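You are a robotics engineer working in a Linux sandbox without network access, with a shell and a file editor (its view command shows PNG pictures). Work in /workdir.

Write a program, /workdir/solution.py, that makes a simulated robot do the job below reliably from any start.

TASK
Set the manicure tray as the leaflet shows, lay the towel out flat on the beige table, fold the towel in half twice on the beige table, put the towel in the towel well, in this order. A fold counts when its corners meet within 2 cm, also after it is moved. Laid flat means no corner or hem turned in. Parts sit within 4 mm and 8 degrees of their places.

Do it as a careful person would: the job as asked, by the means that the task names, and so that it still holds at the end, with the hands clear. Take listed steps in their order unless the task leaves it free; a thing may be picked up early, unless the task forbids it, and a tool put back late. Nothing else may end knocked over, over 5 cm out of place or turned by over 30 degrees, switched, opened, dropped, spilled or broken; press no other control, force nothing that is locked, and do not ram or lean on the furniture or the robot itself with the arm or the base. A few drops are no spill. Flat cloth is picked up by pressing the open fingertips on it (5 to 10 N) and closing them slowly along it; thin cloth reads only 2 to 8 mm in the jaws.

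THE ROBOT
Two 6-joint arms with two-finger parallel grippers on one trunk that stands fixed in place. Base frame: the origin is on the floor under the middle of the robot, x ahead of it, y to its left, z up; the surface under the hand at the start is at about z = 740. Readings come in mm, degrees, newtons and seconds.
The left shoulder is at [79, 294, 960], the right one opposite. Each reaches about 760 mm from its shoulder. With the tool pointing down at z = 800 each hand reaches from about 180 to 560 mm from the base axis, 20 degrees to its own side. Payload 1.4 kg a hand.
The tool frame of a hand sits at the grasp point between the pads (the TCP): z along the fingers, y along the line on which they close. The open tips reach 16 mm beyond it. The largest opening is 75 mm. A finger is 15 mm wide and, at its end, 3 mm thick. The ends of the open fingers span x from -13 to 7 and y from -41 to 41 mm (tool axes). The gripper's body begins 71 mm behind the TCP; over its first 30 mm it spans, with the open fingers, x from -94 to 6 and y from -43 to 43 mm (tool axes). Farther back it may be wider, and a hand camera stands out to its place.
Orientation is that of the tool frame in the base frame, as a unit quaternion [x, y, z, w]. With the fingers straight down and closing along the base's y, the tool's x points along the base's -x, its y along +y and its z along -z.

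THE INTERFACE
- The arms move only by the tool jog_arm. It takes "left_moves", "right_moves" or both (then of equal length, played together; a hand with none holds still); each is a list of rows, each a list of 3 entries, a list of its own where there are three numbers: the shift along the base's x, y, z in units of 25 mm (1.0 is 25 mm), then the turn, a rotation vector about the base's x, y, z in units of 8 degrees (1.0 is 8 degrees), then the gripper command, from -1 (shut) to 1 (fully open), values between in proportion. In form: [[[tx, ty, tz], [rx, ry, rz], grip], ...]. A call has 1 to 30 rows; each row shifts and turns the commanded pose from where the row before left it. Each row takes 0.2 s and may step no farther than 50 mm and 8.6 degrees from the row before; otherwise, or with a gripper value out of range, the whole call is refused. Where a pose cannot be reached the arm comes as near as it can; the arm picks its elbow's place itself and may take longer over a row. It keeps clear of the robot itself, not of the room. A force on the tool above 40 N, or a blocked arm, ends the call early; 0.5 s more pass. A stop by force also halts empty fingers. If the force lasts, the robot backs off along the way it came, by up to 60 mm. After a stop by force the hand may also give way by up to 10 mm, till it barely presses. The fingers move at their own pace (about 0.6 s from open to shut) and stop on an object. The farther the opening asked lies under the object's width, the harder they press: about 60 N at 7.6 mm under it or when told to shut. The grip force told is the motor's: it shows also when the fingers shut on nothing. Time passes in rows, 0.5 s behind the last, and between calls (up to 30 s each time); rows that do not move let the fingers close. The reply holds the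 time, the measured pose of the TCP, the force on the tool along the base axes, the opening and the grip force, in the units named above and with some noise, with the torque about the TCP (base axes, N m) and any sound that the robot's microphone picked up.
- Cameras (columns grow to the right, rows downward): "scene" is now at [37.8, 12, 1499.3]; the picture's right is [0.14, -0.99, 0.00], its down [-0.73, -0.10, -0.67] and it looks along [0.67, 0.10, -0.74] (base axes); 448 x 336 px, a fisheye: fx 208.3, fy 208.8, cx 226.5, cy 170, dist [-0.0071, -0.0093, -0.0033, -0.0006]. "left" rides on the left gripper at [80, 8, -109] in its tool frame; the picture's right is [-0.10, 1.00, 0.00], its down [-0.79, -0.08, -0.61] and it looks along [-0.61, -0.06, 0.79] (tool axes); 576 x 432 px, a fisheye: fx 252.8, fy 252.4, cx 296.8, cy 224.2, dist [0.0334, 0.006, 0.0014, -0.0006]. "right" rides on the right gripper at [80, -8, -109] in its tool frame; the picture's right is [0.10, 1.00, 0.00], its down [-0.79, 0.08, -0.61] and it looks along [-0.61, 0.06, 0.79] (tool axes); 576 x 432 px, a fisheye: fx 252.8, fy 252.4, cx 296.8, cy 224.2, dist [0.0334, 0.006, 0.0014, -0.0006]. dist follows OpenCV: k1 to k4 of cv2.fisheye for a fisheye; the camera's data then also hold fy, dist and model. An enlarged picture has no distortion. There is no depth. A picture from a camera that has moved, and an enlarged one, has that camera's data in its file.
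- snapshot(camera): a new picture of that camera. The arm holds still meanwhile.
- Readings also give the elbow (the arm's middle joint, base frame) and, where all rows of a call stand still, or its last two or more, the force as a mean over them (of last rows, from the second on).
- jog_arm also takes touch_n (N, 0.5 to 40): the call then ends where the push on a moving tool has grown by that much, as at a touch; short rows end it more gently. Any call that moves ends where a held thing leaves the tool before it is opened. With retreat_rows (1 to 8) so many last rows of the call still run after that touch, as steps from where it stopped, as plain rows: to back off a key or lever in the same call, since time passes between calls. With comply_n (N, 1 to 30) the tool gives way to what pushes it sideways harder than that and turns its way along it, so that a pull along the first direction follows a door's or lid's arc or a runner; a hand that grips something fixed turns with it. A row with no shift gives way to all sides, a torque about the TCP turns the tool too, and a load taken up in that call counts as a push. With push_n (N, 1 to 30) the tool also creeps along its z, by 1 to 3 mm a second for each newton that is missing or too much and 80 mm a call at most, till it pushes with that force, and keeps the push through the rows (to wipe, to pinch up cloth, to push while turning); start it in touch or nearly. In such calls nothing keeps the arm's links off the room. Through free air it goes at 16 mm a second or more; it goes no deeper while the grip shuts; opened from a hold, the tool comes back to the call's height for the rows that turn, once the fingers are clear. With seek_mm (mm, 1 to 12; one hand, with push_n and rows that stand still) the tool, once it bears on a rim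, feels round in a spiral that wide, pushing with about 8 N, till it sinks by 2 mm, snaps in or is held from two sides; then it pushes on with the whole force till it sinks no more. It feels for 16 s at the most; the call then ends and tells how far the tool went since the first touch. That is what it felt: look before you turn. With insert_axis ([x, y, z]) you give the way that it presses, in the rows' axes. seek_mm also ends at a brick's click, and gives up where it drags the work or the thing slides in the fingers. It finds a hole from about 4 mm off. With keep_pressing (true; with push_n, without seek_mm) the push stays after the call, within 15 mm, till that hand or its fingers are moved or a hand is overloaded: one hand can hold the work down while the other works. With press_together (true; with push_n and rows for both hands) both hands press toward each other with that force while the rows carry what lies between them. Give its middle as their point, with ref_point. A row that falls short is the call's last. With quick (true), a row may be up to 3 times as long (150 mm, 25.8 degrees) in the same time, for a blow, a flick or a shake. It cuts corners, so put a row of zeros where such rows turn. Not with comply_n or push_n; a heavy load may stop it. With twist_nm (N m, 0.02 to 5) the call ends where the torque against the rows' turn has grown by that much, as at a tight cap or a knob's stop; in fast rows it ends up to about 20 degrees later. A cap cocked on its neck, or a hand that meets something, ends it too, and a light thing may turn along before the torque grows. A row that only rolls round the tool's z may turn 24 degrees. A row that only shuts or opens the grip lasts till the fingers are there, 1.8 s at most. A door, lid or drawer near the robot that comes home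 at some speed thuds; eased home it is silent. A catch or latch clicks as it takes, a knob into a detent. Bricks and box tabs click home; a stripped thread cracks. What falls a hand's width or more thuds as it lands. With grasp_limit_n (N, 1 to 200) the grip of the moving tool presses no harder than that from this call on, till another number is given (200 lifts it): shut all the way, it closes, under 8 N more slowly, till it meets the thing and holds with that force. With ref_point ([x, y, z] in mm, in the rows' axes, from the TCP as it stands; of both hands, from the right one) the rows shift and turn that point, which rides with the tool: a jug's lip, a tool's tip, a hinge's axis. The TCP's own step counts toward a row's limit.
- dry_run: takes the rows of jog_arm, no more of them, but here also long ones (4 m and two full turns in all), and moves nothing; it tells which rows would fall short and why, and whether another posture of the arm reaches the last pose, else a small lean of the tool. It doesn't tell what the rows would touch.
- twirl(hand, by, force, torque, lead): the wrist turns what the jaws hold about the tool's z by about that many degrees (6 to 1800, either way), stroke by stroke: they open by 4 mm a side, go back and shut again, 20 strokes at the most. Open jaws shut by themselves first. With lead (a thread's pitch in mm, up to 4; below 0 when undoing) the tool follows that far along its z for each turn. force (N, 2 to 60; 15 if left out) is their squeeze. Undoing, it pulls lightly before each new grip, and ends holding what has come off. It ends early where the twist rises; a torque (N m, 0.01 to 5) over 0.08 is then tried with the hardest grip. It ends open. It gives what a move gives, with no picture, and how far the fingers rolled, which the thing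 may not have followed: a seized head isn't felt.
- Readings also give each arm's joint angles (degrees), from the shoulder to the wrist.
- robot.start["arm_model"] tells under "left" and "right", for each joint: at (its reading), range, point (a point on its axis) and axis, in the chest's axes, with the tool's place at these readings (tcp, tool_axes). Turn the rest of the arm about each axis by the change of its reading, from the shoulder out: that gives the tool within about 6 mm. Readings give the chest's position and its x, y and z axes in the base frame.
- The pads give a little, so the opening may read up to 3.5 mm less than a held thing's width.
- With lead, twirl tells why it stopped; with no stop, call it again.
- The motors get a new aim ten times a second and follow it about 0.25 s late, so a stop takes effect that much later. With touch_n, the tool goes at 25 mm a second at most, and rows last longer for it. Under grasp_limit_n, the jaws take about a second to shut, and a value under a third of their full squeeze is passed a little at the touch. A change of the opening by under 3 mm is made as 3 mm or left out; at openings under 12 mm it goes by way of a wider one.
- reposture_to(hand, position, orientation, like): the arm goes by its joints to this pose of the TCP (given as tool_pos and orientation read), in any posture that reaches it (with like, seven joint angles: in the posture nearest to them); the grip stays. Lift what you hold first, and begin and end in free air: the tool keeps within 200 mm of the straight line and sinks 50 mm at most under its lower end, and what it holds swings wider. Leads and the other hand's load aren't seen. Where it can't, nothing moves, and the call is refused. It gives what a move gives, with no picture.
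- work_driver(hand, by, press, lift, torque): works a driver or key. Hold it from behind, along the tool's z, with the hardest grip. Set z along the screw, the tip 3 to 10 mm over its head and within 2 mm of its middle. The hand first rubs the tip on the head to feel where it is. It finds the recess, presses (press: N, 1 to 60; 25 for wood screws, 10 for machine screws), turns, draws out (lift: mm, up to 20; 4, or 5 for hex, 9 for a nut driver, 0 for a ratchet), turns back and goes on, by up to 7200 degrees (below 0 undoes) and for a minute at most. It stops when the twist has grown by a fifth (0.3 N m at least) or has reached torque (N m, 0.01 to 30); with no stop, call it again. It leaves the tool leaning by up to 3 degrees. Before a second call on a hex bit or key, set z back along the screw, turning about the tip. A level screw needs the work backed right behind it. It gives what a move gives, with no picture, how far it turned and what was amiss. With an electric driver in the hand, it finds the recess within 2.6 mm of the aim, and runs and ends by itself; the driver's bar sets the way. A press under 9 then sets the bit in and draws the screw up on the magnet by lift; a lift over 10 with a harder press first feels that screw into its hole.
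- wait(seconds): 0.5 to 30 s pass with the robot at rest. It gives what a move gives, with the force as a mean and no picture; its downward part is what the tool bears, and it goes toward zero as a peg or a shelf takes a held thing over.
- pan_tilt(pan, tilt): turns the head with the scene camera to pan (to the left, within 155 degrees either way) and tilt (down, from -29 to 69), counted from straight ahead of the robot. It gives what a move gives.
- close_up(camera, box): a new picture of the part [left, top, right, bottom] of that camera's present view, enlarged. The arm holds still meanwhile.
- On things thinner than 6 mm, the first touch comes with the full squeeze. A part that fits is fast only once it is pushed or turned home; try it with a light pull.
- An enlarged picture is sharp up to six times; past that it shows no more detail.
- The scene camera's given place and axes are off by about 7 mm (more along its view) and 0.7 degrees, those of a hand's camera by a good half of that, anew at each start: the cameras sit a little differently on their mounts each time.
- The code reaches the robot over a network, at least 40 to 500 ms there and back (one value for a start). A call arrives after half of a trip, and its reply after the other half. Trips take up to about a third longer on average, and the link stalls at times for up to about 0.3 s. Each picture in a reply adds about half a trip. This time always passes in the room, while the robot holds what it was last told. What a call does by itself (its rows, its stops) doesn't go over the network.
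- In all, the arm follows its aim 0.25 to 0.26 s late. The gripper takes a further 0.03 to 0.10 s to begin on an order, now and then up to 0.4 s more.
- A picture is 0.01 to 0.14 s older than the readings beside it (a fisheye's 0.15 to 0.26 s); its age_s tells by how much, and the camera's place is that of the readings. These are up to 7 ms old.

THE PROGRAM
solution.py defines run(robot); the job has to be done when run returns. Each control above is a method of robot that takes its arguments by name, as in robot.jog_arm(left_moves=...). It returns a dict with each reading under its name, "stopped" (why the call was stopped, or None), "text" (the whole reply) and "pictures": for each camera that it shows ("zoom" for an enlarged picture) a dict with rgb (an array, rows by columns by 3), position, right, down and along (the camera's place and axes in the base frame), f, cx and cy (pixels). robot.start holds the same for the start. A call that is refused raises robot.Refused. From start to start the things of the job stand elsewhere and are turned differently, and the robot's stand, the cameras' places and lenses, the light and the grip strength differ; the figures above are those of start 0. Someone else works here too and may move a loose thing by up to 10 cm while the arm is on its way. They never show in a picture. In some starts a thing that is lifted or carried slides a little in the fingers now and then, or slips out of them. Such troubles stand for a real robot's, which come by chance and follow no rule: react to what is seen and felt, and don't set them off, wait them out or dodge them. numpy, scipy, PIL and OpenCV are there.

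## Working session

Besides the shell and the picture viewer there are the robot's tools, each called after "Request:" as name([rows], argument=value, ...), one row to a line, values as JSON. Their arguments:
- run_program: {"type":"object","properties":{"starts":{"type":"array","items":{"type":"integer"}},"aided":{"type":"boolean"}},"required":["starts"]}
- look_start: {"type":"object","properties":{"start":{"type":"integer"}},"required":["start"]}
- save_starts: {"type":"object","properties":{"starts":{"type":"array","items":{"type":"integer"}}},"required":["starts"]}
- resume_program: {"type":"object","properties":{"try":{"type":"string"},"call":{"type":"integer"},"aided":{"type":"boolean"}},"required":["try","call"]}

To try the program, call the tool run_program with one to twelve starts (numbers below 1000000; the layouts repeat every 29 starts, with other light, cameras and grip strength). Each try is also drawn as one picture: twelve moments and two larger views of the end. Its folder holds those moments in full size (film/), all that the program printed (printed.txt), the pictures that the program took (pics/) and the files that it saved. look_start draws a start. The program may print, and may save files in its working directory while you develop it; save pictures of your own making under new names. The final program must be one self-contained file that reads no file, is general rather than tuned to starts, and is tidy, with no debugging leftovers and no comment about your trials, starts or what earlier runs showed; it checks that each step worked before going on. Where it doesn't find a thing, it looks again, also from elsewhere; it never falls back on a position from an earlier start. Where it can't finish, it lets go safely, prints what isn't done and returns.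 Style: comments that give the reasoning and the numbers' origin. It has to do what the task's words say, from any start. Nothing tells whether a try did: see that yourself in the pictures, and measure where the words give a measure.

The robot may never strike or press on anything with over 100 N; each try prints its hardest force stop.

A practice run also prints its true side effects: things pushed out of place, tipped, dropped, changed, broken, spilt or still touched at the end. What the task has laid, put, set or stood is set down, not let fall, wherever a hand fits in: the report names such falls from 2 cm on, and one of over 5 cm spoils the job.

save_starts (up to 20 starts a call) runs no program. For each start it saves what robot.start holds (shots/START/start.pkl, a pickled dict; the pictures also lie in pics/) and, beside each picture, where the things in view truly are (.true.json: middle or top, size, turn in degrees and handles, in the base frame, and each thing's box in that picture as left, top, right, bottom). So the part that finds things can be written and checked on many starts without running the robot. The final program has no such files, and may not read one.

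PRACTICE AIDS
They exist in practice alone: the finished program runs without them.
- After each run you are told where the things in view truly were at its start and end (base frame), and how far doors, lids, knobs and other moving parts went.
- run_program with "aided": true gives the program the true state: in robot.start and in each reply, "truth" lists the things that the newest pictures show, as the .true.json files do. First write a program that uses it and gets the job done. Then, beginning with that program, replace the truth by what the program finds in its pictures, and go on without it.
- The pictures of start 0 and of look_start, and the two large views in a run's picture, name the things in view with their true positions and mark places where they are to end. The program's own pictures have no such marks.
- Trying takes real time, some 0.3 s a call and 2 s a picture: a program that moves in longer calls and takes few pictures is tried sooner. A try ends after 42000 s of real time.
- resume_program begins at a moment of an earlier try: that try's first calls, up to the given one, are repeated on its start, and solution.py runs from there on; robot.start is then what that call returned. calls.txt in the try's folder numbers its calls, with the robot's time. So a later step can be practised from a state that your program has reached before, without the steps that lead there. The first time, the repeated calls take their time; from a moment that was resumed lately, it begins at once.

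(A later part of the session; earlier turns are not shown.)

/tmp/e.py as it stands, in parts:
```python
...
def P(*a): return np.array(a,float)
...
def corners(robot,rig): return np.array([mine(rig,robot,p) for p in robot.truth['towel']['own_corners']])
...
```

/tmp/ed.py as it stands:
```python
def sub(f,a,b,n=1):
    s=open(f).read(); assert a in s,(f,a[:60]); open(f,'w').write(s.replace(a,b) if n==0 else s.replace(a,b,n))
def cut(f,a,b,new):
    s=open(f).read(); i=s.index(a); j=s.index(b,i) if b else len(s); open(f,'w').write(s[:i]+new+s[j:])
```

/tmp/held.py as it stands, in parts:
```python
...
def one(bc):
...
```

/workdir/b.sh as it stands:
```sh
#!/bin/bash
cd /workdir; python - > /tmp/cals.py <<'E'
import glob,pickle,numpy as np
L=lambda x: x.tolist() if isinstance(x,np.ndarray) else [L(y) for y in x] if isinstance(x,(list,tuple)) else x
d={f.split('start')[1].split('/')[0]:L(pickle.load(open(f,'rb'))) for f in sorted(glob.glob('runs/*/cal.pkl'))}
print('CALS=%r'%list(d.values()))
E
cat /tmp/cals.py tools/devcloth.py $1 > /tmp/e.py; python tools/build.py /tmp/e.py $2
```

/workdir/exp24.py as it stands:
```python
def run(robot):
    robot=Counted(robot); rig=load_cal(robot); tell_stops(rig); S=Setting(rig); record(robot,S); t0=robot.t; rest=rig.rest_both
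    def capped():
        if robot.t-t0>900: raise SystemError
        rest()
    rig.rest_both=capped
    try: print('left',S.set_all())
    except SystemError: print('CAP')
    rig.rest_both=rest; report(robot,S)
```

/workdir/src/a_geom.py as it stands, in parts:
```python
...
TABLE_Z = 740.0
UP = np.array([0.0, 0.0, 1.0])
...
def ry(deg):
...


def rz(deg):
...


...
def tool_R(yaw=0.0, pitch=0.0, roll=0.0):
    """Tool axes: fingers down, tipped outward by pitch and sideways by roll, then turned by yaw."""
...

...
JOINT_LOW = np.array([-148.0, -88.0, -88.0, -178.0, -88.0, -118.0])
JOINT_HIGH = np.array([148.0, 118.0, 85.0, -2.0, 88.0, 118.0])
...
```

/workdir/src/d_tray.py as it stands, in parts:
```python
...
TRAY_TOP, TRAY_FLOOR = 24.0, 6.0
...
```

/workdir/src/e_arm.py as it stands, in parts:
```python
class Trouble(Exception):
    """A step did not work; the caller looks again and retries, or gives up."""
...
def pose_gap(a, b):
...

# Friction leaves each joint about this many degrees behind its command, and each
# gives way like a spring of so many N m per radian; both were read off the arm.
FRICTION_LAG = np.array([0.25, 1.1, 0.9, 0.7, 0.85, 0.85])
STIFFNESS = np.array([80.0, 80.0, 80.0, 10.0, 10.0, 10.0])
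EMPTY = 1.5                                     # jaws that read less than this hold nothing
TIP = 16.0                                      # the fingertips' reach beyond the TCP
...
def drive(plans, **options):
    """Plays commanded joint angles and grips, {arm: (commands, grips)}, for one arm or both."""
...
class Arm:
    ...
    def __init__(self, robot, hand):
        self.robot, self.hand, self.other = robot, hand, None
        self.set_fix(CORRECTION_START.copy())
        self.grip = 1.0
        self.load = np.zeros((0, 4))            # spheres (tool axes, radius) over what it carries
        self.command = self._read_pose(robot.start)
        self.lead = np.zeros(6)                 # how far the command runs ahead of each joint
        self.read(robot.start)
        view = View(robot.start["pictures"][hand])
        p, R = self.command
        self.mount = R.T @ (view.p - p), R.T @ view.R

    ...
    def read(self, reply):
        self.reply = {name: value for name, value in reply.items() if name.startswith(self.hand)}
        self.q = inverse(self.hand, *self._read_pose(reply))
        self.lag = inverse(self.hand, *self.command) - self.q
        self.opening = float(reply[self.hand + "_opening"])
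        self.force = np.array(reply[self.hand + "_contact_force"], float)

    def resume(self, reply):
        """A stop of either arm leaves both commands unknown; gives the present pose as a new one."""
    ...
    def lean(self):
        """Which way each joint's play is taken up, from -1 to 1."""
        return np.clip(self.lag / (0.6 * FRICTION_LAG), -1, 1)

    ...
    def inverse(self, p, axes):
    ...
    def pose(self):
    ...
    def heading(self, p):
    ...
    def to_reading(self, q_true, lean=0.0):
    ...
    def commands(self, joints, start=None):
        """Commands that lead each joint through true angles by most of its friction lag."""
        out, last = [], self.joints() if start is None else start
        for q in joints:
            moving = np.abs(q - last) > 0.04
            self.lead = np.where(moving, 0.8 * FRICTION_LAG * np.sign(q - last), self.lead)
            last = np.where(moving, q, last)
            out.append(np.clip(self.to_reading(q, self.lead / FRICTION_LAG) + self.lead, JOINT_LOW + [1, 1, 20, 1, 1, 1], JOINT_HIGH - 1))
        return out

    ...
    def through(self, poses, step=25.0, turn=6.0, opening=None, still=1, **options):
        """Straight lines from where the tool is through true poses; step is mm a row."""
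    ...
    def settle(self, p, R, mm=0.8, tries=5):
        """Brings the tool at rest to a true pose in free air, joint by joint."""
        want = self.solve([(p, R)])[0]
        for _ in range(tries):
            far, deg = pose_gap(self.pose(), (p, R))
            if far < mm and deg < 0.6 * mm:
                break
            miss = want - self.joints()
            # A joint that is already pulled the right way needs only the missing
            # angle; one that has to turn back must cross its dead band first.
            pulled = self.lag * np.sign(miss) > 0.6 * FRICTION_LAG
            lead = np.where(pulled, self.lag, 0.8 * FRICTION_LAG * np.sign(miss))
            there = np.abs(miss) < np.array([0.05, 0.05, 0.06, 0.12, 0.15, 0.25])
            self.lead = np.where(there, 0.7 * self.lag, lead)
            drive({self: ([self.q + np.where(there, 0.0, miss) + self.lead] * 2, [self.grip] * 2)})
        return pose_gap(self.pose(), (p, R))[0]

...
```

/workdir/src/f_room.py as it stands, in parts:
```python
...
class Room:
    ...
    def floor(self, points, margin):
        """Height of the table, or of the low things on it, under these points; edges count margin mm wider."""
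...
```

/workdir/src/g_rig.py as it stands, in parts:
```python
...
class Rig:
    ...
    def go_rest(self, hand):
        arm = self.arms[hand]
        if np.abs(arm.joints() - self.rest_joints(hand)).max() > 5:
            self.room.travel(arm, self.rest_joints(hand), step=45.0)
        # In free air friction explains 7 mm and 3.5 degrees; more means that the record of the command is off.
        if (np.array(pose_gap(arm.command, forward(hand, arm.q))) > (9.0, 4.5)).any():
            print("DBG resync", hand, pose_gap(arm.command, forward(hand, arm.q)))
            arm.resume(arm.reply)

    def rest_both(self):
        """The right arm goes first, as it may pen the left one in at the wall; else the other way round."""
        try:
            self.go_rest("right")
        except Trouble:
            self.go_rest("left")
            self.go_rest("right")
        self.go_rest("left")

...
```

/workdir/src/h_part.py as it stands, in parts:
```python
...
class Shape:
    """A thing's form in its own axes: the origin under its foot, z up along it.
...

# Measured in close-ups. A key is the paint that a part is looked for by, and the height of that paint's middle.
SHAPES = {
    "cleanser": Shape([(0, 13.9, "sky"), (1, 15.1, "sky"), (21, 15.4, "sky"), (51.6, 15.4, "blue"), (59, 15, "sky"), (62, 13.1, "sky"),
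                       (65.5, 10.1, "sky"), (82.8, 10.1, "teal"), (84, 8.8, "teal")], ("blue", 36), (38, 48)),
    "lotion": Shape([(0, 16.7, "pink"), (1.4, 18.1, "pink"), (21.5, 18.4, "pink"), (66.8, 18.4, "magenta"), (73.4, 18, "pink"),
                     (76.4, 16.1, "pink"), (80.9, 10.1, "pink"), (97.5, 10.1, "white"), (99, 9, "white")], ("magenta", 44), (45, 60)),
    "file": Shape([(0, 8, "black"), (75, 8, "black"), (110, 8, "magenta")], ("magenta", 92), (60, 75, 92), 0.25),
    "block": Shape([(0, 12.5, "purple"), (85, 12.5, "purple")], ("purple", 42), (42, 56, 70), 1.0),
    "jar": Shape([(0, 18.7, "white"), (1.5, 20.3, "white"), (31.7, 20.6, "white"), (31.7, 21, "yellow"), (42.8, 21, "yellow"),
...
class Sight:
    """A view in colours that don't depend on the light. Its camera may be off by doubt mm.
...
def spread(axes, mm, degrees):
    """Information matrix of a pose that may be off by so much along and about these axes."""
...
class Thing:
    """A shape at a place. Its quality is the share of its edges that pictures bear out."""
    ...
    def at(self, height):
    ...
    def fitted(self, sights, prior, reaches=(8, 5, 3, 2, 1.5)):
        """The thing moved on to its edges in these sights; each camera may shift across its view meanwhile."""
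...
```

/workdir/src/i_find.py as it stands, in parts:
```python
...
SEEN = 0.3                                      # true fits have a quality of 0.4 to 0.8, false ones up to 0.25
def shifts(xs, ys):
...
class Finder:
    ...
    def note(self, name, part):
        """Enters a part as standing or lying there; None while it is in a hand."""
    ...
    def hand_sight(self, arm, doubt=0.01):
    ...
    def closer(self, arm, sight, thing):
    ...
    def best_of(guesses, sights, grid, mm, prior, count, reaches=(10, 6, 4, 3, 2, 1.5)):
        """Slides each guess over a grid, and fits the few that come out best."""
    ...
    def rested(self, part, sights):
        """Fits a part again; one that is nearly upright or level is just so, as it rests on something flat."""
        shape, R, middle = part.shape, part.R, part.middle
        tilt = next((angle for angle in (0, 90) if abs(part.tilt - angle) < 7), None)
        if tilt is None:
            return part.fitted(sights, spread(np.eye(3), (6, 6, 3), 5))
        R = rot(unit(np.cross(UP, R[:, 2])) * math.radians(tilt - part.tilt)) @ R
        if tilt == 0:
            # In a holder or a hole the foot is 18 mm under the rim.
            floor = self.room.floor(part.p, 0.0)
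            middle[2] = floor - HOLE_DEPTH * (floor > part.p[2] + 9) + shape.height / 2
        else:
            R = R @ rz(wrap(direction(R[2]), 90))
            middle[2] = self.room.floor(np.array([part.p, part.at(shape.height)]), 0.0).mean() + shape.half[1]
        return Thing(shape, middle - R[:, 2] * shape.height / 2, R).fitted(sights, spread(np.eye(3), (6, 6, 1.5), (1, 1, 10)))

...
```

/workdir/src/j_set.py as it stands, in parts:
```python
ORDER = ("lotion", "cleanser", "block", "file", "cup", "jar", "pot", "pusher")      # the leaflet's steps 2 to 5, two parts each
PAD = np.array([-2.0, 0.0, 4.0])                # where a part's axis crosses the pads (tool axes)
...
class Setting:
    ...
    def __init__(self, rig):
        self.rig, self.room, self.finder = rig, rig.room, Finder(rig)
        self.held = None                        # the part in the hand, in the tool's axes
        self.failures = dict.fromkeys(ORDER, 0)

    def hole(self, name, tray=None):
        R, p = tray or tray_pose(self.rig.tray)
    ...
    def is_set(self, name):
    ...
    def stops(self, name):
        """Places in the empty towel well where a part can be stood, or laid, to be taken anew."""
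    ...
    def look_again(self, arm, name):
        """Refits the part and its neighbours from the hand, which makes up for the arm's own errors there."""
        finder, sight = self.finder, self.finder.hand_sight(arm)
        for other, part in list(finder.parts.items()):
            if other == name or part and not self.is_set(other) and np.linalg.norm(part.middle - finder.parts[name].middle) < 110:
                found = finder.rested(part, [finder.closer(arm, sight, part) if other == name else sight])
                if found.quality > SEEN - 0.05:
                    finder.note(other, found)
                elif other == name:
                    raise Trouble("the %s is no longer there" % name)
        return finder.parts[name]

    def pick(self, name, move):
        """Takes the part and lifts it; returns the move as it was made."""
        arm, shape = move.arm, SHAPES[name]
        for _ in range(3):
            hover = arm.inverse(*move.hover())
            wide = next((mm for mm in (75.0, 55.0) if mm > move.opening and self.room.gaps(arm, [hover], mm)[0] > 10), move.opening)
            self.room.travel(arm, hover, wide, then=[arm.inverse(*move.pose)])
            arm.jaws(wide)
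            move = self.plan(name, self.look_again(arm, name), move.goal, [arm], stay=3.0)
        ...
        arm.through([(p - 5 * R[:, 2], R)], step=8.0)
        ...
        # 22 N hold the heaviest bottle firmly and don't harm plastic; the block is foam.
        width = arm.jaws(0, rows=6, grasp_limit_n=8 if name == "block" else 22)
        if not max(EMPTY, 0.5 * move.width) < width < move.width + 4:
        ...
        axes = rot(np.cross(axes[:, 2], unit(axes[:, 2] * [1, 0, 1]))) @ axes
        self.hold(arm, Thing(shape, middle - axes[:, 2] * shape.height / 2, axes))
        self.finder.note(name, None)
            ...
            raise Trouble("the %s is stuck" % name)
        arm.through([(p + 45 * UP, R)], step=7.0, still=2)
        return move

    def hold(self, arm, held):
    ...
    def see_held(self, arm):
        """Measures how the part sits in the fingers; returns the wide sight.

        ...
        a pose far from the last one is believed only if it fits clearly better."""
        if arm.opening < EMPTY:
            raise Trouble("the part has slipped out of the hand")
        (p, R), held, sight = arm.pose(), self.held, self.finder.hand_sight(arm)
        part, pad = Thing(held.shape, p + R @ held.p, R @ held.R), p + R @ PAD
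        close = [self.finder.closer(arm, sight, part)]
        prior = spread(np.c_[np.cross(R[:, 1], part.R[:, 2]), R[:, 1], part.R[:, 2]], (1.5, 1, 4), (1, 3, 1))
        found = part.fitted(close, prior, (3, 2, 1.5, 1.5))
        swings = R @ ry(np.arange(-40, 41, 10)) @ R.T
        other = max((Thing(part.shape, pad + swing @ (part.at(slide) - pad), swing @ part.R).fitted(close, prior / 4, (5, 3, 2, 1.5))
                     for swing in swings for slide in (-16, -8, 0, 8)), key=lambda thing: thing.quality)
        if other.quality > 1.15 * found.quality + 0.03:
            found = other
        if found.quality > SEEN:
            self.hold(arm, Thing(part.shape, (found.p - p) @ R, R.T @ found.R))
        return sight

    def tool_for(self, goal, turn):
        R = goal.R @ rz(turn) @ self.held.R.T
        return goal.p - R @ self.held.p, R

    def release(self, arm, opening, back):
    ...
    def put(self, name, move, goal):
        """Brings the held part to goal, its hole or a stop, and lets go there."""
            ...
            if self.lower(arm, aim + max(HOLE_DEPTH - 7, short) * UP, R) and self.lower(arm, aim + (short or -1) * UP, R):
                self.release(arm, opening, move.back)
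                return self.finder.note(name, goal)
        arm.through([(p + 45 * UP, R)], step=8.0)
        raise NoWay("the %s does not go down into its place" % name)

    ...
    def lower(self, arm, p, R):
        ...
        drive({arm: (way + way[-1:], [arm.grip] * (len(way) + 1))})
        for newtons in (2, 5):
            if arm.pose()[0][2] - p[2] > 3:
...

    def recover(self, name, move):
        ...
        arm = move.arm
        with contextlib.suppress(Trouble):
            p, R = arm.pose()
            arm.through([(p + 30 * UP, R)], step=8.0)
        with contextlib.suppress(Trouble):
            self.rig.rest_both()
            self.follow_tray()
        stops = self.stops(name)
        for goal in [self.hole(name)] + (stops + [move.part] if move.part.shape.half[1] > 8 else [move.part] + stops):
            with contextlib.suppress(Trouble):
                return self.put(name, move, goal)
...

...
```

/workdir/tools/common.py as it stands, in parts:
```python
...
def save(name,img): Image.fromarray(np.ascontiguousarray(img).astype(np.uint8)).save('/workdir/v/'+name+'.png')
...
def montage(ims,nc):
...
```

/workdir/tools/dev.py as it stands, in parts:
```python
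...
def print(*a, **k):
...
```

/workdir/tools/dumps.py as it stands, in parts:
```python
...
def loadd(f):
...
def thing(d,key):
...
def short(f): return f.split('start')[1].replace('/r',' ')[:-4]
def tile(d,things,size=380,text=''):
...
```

View /workdir/v/m.png

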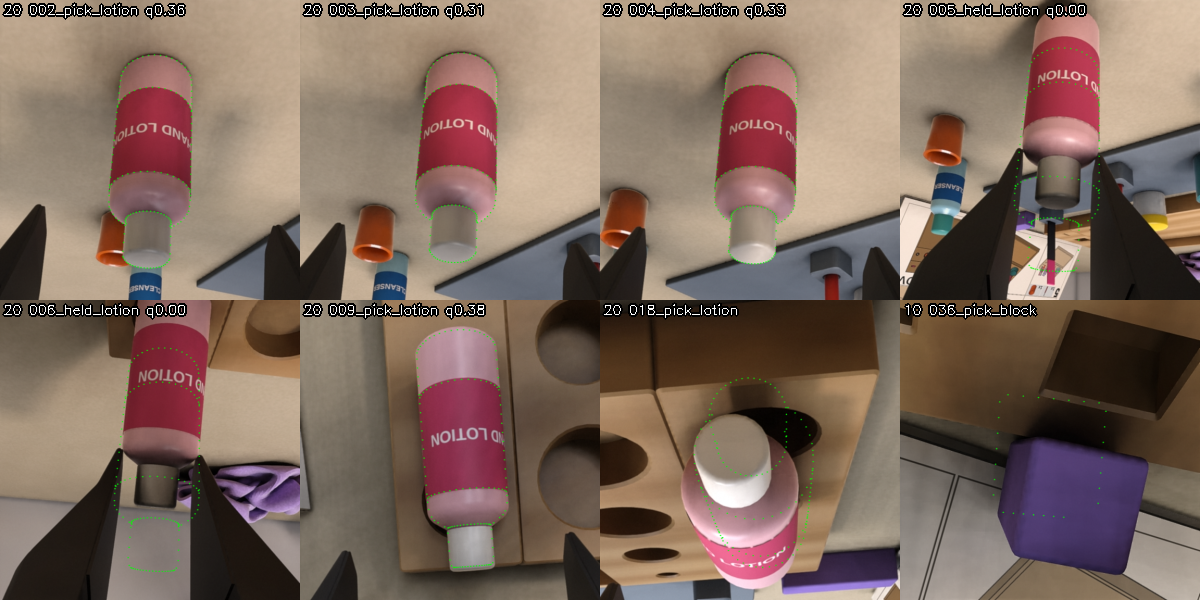

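```bash
cd /workdir && cp -r src /tmp/src_048 && cat > /tmp/p1.py <<'E'
import sys; sys.path.insert(0,'/tmp')
from ed import *
f='src/e_arm.py'
cut(f,'# Friction leaves each joint about','EMPTY = 1.5','''def friction(q):
    """Degrees by which each joint trails its command either way, and by which it sags; read off the arm.

    At the shoulder and at the wrist's pitch both grow with the lever (in m) of the weight beyond."""
    r = np.radians(q)
    hand = -0.125 * math.sin(r[1] + r[2] + r[3])
    whole = 0.264 * math.sin(r[1]) + 0.252 * math.cos(r[1] + r[2] - 0.24) + hand
    return (np.array([0.35, max(0.1 + 3.35 * whole, 0.6), 1.05, 0.78 + 3.3 * abs(hand), 0.85, 0.85]),
            np.array([0.0, -0.55 * whole, 0.0, -0.1, 0.0, 0.0]))


STIFFNESS = np.array([80.0, 80.0, 80.0, 10.0, 10.0, 10.0])      # each joint gives way like a spring, N m per radian
''')
sub(f,'''        self.lead = np.zeros(6)                 # how far the command runs ahead of each joint''','''        self.lead = np.zeros(6)                 # how far the command leads each joint, as a share of its friction''')
sub(f,'''        self.lag = inverse(self.hand, *self.command) - self.q
''','''        self.lag = inverse(self.hand, *self.command) - self.q
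        self.trail, self.sag = friction(self.q)
''')
sub(f,'np.clip(self.lag / (0.6 * FRICTION_LAG), -1, 1)','np.clip((self.lag - self.sag) / (0.5 * self.trail), -1, 1)')
sub(f,'''            self.lead = np.where(moving, 0.8 * FRICTION_LAG * np.sign(q - last), self.lead)
            last = np.where(moving, q, last)
            out.append(np.clip(self.to_reading(q, self.lead / FRICTION_LAG) + self.lead, JOINT_LOW + [1, 1, 20, 1, 1, 1], JOINT_HIGH - 1))''','''            self.lead, last = np.where(moving, 0.85 * np.sign(q - last), self.lead), np.where(moving, q, last)
            trail, sag = friction(q)
            out.append(np.clip(self.to_reading(q, self.lead) + sag + self.lead * trail, JOINT_LOW + [1, 1, 20, 1, 1, 1], JOINT_HIGH - 1))''')
sub(f,'''            pulled = self.lag * np.sign(miss) > 0.6 * FRICTION_LAG
            lead = np.where(pulled, self.lag, 0.8 * FRICTION_LAG * np.sign(miss))
            there = np.abs(miss) < np.array([0.05, 0.05, 0.06, 0.12, 0.15, 0.25])
            self.lead = np.where(there, 0.7 * self.lag, lead)
            drive({self: ([self.q + np.where(there, 0.0, miss) + self.lead] * 2, [self.grip] * 2)})''','''            pull = (self.lag - self.sag) / self.trail
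            there = np.abs(miss) < np.array([0.05, 0.05, 0.06, 0.12, 0.15, 0.25])
            self.lead = np.where(there, 0.7 * pull, np.where(pull * np.sign(miss) > 0.5, pull, 0.7 * np.sign(miss)))
            drive({self: ([self.q + np.where(there, 0.0, miss) + self.sag + self.lead * self.trail] * 2, [self.grip] * 2)})''')
f='src/g_rig.py'
cut(f,'''        # In free air friction explains''','''    def rest_both''','''            # The robot's record of the command creeps away from this one by some 0.03 mm a call.
            arm.resume(arm.reply)

''')
f='src/i_find.py'
sub(f,'''self.room.floor(np.array([part.p, part.at(shape.height)]), 0.0).mean() + shape.half[1]
        return Thing(shape, middle - R[:, 2] * shape.height / 2, R).fitted(sights, spread(np.eye(3), (6, 6, 1.5), (1, 1, 10)))''','''self.room.floor(middle, 0.0) + shape.half[1]
        return Thing(shape, middle - R[:, 2] * shape.height / 2, R).fitted(sights, spread(np.eye(3), (6, 6, 1.5), (1 + tilt / 60,) * 2 + (10,)))''')
f='src/j_set.py'
sub(f,'''        self.failures = dict.fromkeys(ORDER, 0)
''','''        self.failures = dict.fromkeys(ORDER, 0)
        self.unclear = None                     # a part that the hand's camera did not make out where it was thought to be
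''')
cut(f,'''        finder, sight = self.finder, self.finder.hand_sight(arm)
        for other, part''','''    def pick(''','''        finder, sight, part = self.finder, self.finder.hand_sight(arm), self.finder.parts[name]
        for other, neighbour in list(finder.parts.items()):
            if neighbour and other != name and not self.is_set(other) and np.linalg.norm(neighbour.middle - part.middle) < 110:
                found = finder.rested(neighbour, [sight])
                finder.note(other, found if found.quality > SEEN else neighbour)
        close = [finder.closer(arm, sight, part)]
        found = finder.rested(part, close)
        if found.quality < SEEN:
            around = finder.best_of([part], [sight], shifts(*[np.arange(-20, 21, 4)] * 2), 2.5, spread(np.eye(3), (10, 10, 4), 10), 1)
            found = max(found, finder.rested(around, close), key=lambda thing: thing.quality)
        if found.quality > SEEN - 0.1:
            finder.note(name, found)
        elif part is not self.unclear:
            # If the head still finds it there, it has not been moved, and this view is just a poor one.
            self.unclear = part
            raise Trouble("the %s is no longer there" % name)
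        return finder.parts[name]

''')
sub(f,'grasp_limit_n=8 if name == "block" else 22','grasp_limit_n=13 if name == "block" else 22')
cut(f,'''        self.hold(arm, Thing(shape, middle - axes''','''        arm.through([(p + 45 * UP, R)], step=7.0, still=2)''','''        if name == "block":
            # The foam is squeezed all along; the pads' own give is about 1 mm.
            axes, shape = axes @ rz(90 * (abs(axes[1, 0]) > 0.7)), block_shape((width + 1) / 25)
        self.hold(arm, Thing(shape, middle - axes[:, 2] * shape.height / 2, axes))
        self.finder.note(name, None)
        arm.through([(p + 16 * UP, R)], step=4.0, still=2)
        print("  rise", arm.pose()[0] - p)
        # If it jams in its holder, the board's weight holds the soft arm back by 12 mm and more.
        if shape.half[1] < 7 and move.part.tilt < 20 and arm.pose()[0][2] < p[2] + 4:
            arm.through([(p, R)], step=4.0)
            self.release(arm, move.opening, move.back)
            raise Trouble("the %s is stuck" % name)
''')
cut(f,'''        close = [self.finder.closer(arm, sight, part)]
        prior''','''    def tool_for''','''        prior = spread(np.c_[np.cross(R[:, 1], part.R[:, 2]), R[:, 1], part.R[:, 2]], (1.5, 1, 4), (1, 3, 1))
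        other = max((Thing(part.shape, pad + swing @ (part.at(slide) - pad), swing @ part.R).fitted([sight], prior / 4, (5, 3, 2))
                     for swing in R @ ry(np.arange(-40, 41, 10)) @ R.T for slide in range(-32, 17, 8)), key=lambda thing: thing.quality)
        close = [self.finder.closer(arm, sight, part)]
        found = part.fitted(close, prior, (3, 2, 1.5, 1.5))
        if pose_gap((other.middle, other.R), (found.middle, found.R))[0] > 6:
            close = [self.finder.closer(arm, sight, other)]
        other = other.fitted(close, prior / 4, (3, 2, 1.5, 1.5))
        if other.quality > max(1.15 * found.quality + 0.03, SEEN - 0.05):
            found = other
        if found.quality > SEEN - 0.1:
            self.hold(arm, Thing(part.shape, (found.p - p) @ R, R.T @ found.R))
        return sight

''')
sub(f,'''                self.release(arm, opening, move.back)
                return self.finder.note(name, goal)
''','''                # The tool also gets there if the part, standing on the rim, slides or swings in the fingers.
                self.see_held(arm)
                here, axes = arm.pose()
                print("  in", here + axes @ self.held.p - goal.p, short)
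                if np.linalg.norm(here + axes @ self.held.p - goal.p - short * UP) < 9:
                    self.release(arm, opening, move.back)
                    return self.finder.note(name, goal)
''')
sub(f,'for newtons in (2, 5):','for newtons in (1.5, 4):')
f='src/h_part.py'
sub(f,'''# Measured in close-ups. A key''','''def block_shape(depth):
    return Shape([(0, 12.5, "purple"), (85, 12.5, "purple")], ("purple", 42), (42, 56, 70), depth)


# Measured in close-ups. A key''')
sub(f,'''Shape([(0, 12.5, "purple"), (85, 12.5, "purple")], ("purple", 42), (42, 56, 70), 1.0),''','block_shape(1.0),')
E
python /tmp/p1.py && cat /tmp/held.py | head -40; cat tools/common.py; grep -n "arm.lead\|\.lead" src/[f-z]*.py
```

```text
exec(open('/workdir/tools/dumps.py').read())
np.set_printoptions(precision=1,suppress=True)
cv2.setNumThreads(1)
def seqs():
    for r in sorted(glob.glob('runs/046_start*')):
        fs=sorted(glob.glob(r+'/r*.pkl'))
        for a,b,c in zip(fs,fs[1:],fs[2:]):
            if '_pick_' in a and '_held_' in b and '_held_' in c and not any(k in b for k in('14/r034','t0/r019')): yield b,c
def prior(R,part):
    a=part.R[:,2]; axes=np.c_[np.cross(R[:,1],a),R[:,1],a]; u,_,v=np.linalg.svd(axes); return spread(u@v,(1.5,1.0,4),(1.0,3,1.0))
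def one(bc):
    out=[]; ref=None; ims=[]
    for f in bc:
        d=loadd(f); d['S'].shade=1.5; P,T=d['tool']; n=d['name']
        if ref is None: g=thing(d,'guess'); ref=((g.p-P)@T,T.T@g.R); ref0=ref
        g=Thing(SHAPES[n],P+T@ref[0],T@ref[1]); t=g.fitted([d['S']],prior(T,g),(3,2,1.5,1.5)); ref=((t.p-P)@T,T.T@t.R)
        worst=(0,0,0); pad=P+T@PAD
        for ang in range(-30,31,10):
            for sl in (-10,-5,0,5,10):
                turn=T@ry(ang)@T.T; h=Thing(t.shape,pad+turn@(t.at(sl)-pad),turn@t.R); h=h.fitted([d['S']],prior(T,h)/4,(5,3,2,1.5))
                if np.linalg.norm((h.p-t.p)[:2])>3: worst=max(worst,(round(h.quality,2),round(np.linalg.norm((h.p-t.p)[:2])),round(np.degrees(rotvec(h.R@t.R.T))@T[:,1])))
        out.append('q %.2f foot %s pitch %.0f wrong %s'%(t.quality,t.p-g.p,np.degrees(rotvec(t.R@g.R.T))@T[:,1],tuple(map(float,worst)))); ims.append(tile(d,[(t,(0,255,0))],300,'%.2f'%t.quality))
    return n,short(bc[0]).replace('_held','')+' '+' | '.join(out),ims
with multiprocessing.Pool(2) as p: R=sorted(p.map(one,list(seqs())),key=lambda r:r[0])
for r in R: print(r[1])
pickle.dump(R,open('/tmp/held.pkl','wb'))
import sys,pickle,json,glob,os
for f in sorted(glob.glob('/workdir/src/[a-y]_*.py')): exec(compile(open(f).read(),f,'exec'))
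np.set_printoptions(precision=2,suppress=True,linewidth=170)
from PIL import Image
def loadpic(png):
    d=json.load(open(png[:-4]+'.json')); d['rgb']=np.array(Image.open(png).convert('RGB')); return d
def save(name,img): Image.fromarray(np.ascontiguousarray(img).astype(np.uint8)).save('/workdir/v/'+name+'.png')
def truth(s):
    th={}
    for c in ['scene','left','right']:
        for t in json.load(open(f'/workdir/shots/{s%29}/pics/000_{c}.true.json'))['things']: th[t['name']]=t
    return th
def montage(ims,nc):
    h=max(i.shape[0] for i in ims); w=max(i.shape[1] for i in ims)
    W=np.zeros((h*((len(ims)+nc-1)//nc),w*nc,3),np.uint8)
    for k,i in enumerate(ims): W[h*(k//nc):h*(k//nc)+i.shape[0],w*(k%nc):w*(k%nc)+i.shape[1]]=i if i.ndim==3 else i[...,None]
    return W
def asview(d):
    if 'position' in d: return View(d)
    v=object.__new__(View); v.__dict__.update(d); return v
def overlay(im,view,thing,col=(0,255,0)):
    for x,y in view.project(thing.edges(view.p)[0]): cv2.circle(im,(int(x*16),int(y*16)),10,col,-1,cv2.LINE_AA,4)
    return im
def crop(im,view,thing,size=380,border=14):
    b=box_around(view,thing.corners(),border,30); return cv2.resize(im[max(b[1],0):b[3],max(b[0],0):b[2]],(size,size),interpolation=cv2.INTER_CUBIC)
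NAMES=dict(cleanser='cleanser bottle',lotion='hand lotion bottle',file='salon file',block='shine block',jar='cuticle cream jar',cup='soaking cup',pusher='cuticle pusher',pot='dappen pot')
```

```bash
cd /workdir && cat > /tmp/hw.py <<'E'
exec(open('/workdir/tools/dumps.py').read())
import multiprocessing
cv2.setNumThreads(1); np.set_printoptions(precision=1,suppress=True)
def one(f):
    d=loadd(f); S=d['S']; W=Sight(S.fingers[0],S.table,d['room'],S.doubt,S.fingers,1.5); p,R=d['tool']; part=thing(d,'guess'); pad=p+R@PAD
    if d['name']=='block' and not os.environ.get('NEW'):
        ax=R.T@part.R; part=Thing(block_shape((d['opening']+1)/25),part.p,part.R@rz(90*(abs(ax[1,0])>.7)))
    elif d['name']=='block': part.shape=block_shape((d['opening']+1)/25)
    prior = spread(np.c_[np.cross(R[:, 1], part.R[:, 2]), R[:, 1], part.R[:, 2]], (1.5, 1, 4), (1, 3, 1)); t0=time.time()
    other = max((Thing(part.shape, pad + swing @ (part.at(slide) - pad), swing @ part.R).fitted([W], prior / 4, (5, 3, 2))
                     for swing in R @ ry(np.arange(-40, 41, 10)) @ R.T for slide in range(-32, 17, 8)), key=lambda thing: thing.quality)
    found=part.fitted([S],prior,(3,2,1.5,1.5)); o2=other.fitted([S],prior/4,(3,2,1.5,1.5))
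    win=o2 if o2.quality>max(1.15*found.quality+.03,.25) else found
    s='%s kept q %.2f %s | wide q %.2f close %.2f d %s %.0f° %s t %.1f'%(short(f),found.quality,(found.p-part.p)@part.R,other.quality,o2.quality,(o2.p-found.p)@part.R,pose_gap((o2.p,o2.R),(found.p,found.R))[1],'OTHER' if win is o2 else '',time.time()-t0)
    return s,tile(d,[(found,(255,255,0)),(o2,(0,255,0))],300,''),win is o2 or found.quality<.3
fs=sorted(glob.glob('runs/%s_start*/r*_held_*.pkl'%os.environ.get('B','047')))
with multiprocessing.Pool(2) as P: R=P.map(one,fs)
print(len(R))
for r in R:
    if r[2]: print(r[0])
save('m',montage([r[1] for r in R if r[2]][:20],5))
E
time python /tmp/hw.py
```

```text
161
0 024_held_block kept q 0.56 [-1.   0.8  1.3] | wide q 0.59 close 0.72 d [-18.7  -0.4   4.8] 21° OTHER t 0.4
0 025_held_block kept q 0.43 [ 0.8 -1.3  2.9] | wide q 0.64 close 0.75 d [-20.7   0.   17.4] 13° OTHER t 0.4
0 032_held_block kept q 0.58 [-1.6  1.7  1.1] | wide q 0.61 close 0.73 d [-15.3  -0.2   3.6] 18° OTHER t 0.3
0 033_held_block kept q 0.49 [-0.6 -1.6  0.1] | wide q 0.59 close 0.70 d [-24.7  -0.2   8.1] 23° OTHER t 0.3
0 034_held_block kept q 0.44 [-0.1 -2.2  1.1] | wide q 0.61 close 0.80 d [-39.    0.2  17. ] 34° OTHER t 0.4
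0 035_held_block kept q 0.26 [-0.2  0.7  2.9] | wide q 0.63 close 0.71 d [-15.6  -1.8   9.1] 9° OTHER t 0.4
0 036_held_block kept q 0.42 [-0.7 -1.8  0.5] | wide q 0.60 close 0.74 d [-27.1   0.3  14.1] 16° OTHER t 0.3
1 022_held_block kept q 0.53 [ 0.4 -2.5 -0.1] | wide q 0.62 close 0.81 d [14.8 -0.2  5.6] 19° OTHER t 0.4
16 024_held_block kept q 0.55 [-0.6  1.3  2.7] | wide q 0.62 close 0.76 d [-18.6   0.6   5. ] 22° OTHER t 0.3
16 026_held_block kept q 0.62 [-2.7  1.7  1.2] | wide q 0.67 close 0.76 d [-9.7 -0.3 -0.2] 9° OTHER t 0.3
16 027_held_block kept q 0.52 [-2.4  1.4  1.6] | wide q 0.67 close 0.76 d [-13.3  -0.9   0.1] 12° OTHER t 0.3
16 028_held_block kept q 0.50 [-1.8  1.9  1.2] | wide q 0.66 close 0.74 d [-15.8  -1.7  -0. ] 13° OTHER t 0.4
16 029_held_block kept q 0.47 [-1.3  1.7  0.6] | wide q 0.65 close 0.75 d [-20.2  -2.4   0.8] 17° OTHER t 0.3
16 030_held_block kept q 0.41 [-1.3  2.3  1.1] | wide q 0.65 close 0.76 d [-25.9  -3.1   2.9] 22° OTHER t 0.3
16 031_held_block kept q 0.45 [-1.2  2.4  0.7] | wide q 0.67 close 0.80 d [-29.6  -3.6   5.6] 27° OTHER t 0.3
19 006_held_lotion kept q 0.28 [-0.1 -0.1 -0. ] | wide q 0.24 close 0.28 d [-0. -0. -0.] 0°  t 0.6
19 034_held_cup kept q 0.56 [0.2 1.3 1.1] | wide q 0.53 close 0.67 d [-0.4  1.6 -0.7] 2° OTHER t 0.6
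20 005_held_lotion kept q 0.16 [ 0.3  0.9 -2.4] | wide q 0.34 close 0.37 d [  0.    0.4 -26. ] 1° OTHER t 0.6
20 006_held_lotion kept q 0.13 [-1.8 -0.6 -0.7] | wide q 0.35 close 0.42 d [-13.9 -12.5 -24.1] 16° OTHER t 0.6
20 037_held_block kept q 0.63 [-0.2 -0.3  2.6] | wide q 0.67 close 0.86 d [26.7 -0.1  3.8] 20° OTHER t 0.3
20 054_held_jar kept q 0.37 [ 1.2  0.1 -0.1] | wide q 0.41 close 0.47 d [0.8 3.8 1.3] 3° OTHER t 0.5
25 020_held_block kept q 0.43 [ 0.5 -1.2 -1.1] | wide q 0.43 close 0.55 d [8.  0.2 4.9] 13° OTHER t 0.4
25 021_held_block kept q 0.53 [ 0.4  2.  -0. ] | wide q 0.67 close 0.74 d [40.  -0.4 33.5] 52° OTHER t 0.4
25 022_held_block kept q 0.56 [0.2 1.7 0.1] | wide q 0.65 close 0.77 d [40.2 -0.4 33.3] 51° OTHER t 0.4
25 023_held_block kept q 0.43 [-0.2  1.7 -0.2] | wide q 0.73 close 0.73 d [38.8 -0.4 37. ] 54° OTHER t 0.4
25 024_held_block kept q 0.51 [1.4 1.5 1.4] | wide q 0.71 close 0.70 d [36.3 -0.2 27.6] 50° OTHER t 0.4
3 017_held_block kept q 0.55 [ 0.3 -2.5  3.7] | wide q 0.70 close 0.78 d [26.3  0.6  6.8] 25° OTHER t 0.4
3 018_held_block kept q 0.48 [-0.1  1.2  0.8] | wide q 0.70 close 0.75 d [25.9  0.2 18.5] 23° OTHER t 0.4
3 027_held_block kept q 0.57 [-0.2  2.4  4.7] | wide q 0.70 close 0.78 d [-26.4  -0.7   6.5] 25° OTHER t 0.4
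3 028_held_block kept q 0.51 [-0.8 -1.1  1.1] | wide q 0.66 close 0.76 d [-24.6  -0.1  17.5] 23° OTHER t 0.4
real	0m38.871s
user	1m14.276s
sys	0m0.438s
```

View /workdir/v/m.png

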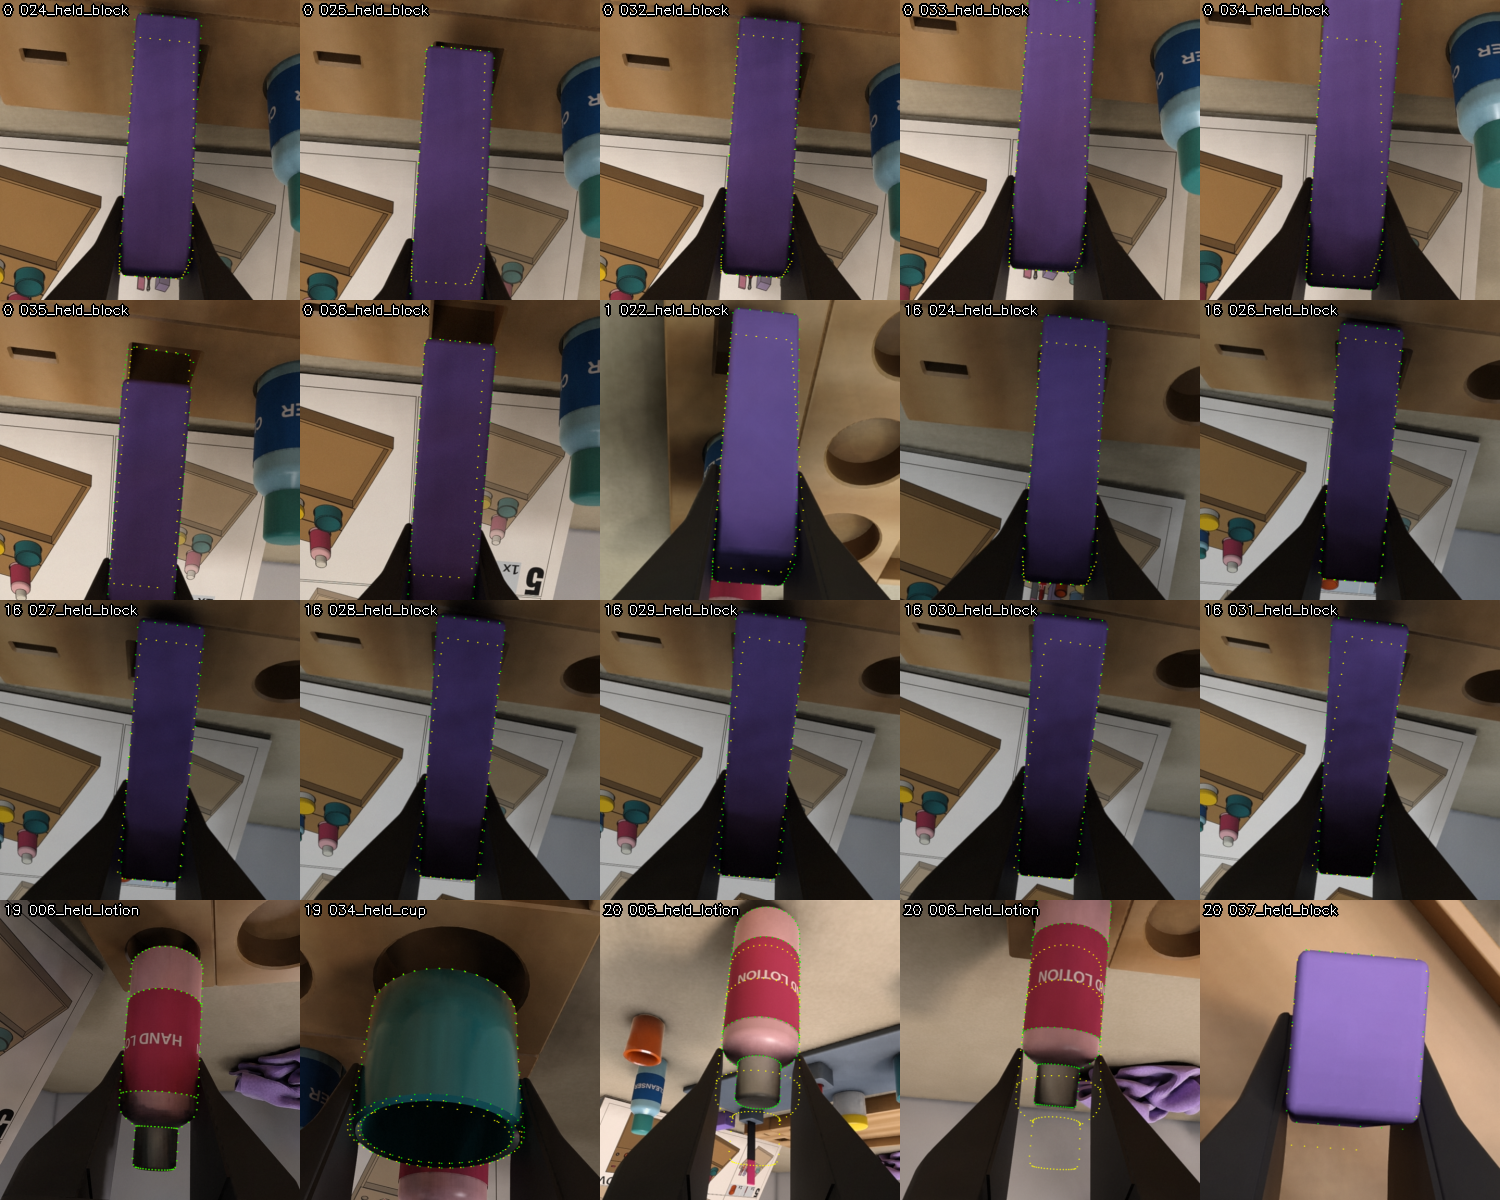

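```bash
cd /workdir && cat > /tmp/p2.py <<'E'
import sys; sys.path.insert(0,'/tmp')
from ed import *
f='src/j_set.py'
sub(f,'''        stops = self.stops(name)
        for goal in [self.hole(name)] + (stops + [move.part] if move.part.shape.half[1] > 8 else [move.part] + stops):
''','''        shape, stops = SHAPES[name], self.stops(name)
        goals = [self.hole(name)] + (stops + [move.part] if shape.half[1] > 8 else [move.part] + stops)
        # However it sits in the fingers, it can at least be lowered till it touches the well's floor.
        for axes in tool_R(arm.heading(stops[-1].middle), np.array([15, 40])) @ self.held.R:
            part = Thing(shape, stops[-1].middle - axes[:, 2] * shape.height / 2, axes)
            goals.append(Thing(shape, part.p + (TABLE_Z + TRAY_FLOOR - part.corners()[:, 2].min()) * UP, axes))
        for goal in goals:
''')
sub(f,'''        if arm.opening < EMPTY:
            raise Trouble("the part has slipped out of the hand")''','''        if arm.opening < EMPTY:
            self.held, arm.load = None, np.zeros((0, 4))
            raise Trouble("the part has slipped out of the hand")''')
sub(f,'''            with contextlib.suppress(Trouble):
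                return self.put(name, move, goal)
''','''            with contextlib.suppress(Trouble):
                if self.held:
                    return self.put(name, move, goal)
''')
sub('exp24.py','>900','>800')
sub('exp24.py',"    except SystemError: print('CAP')\n","    except SystemError: print('CAP')\n    except Exception:\n        import traceback; print('EXC',traceback.format_exc()[-700:])\n")
E
python /tmp/p2.py && ./b.sh exp24.py
```

```text
(no output)
```

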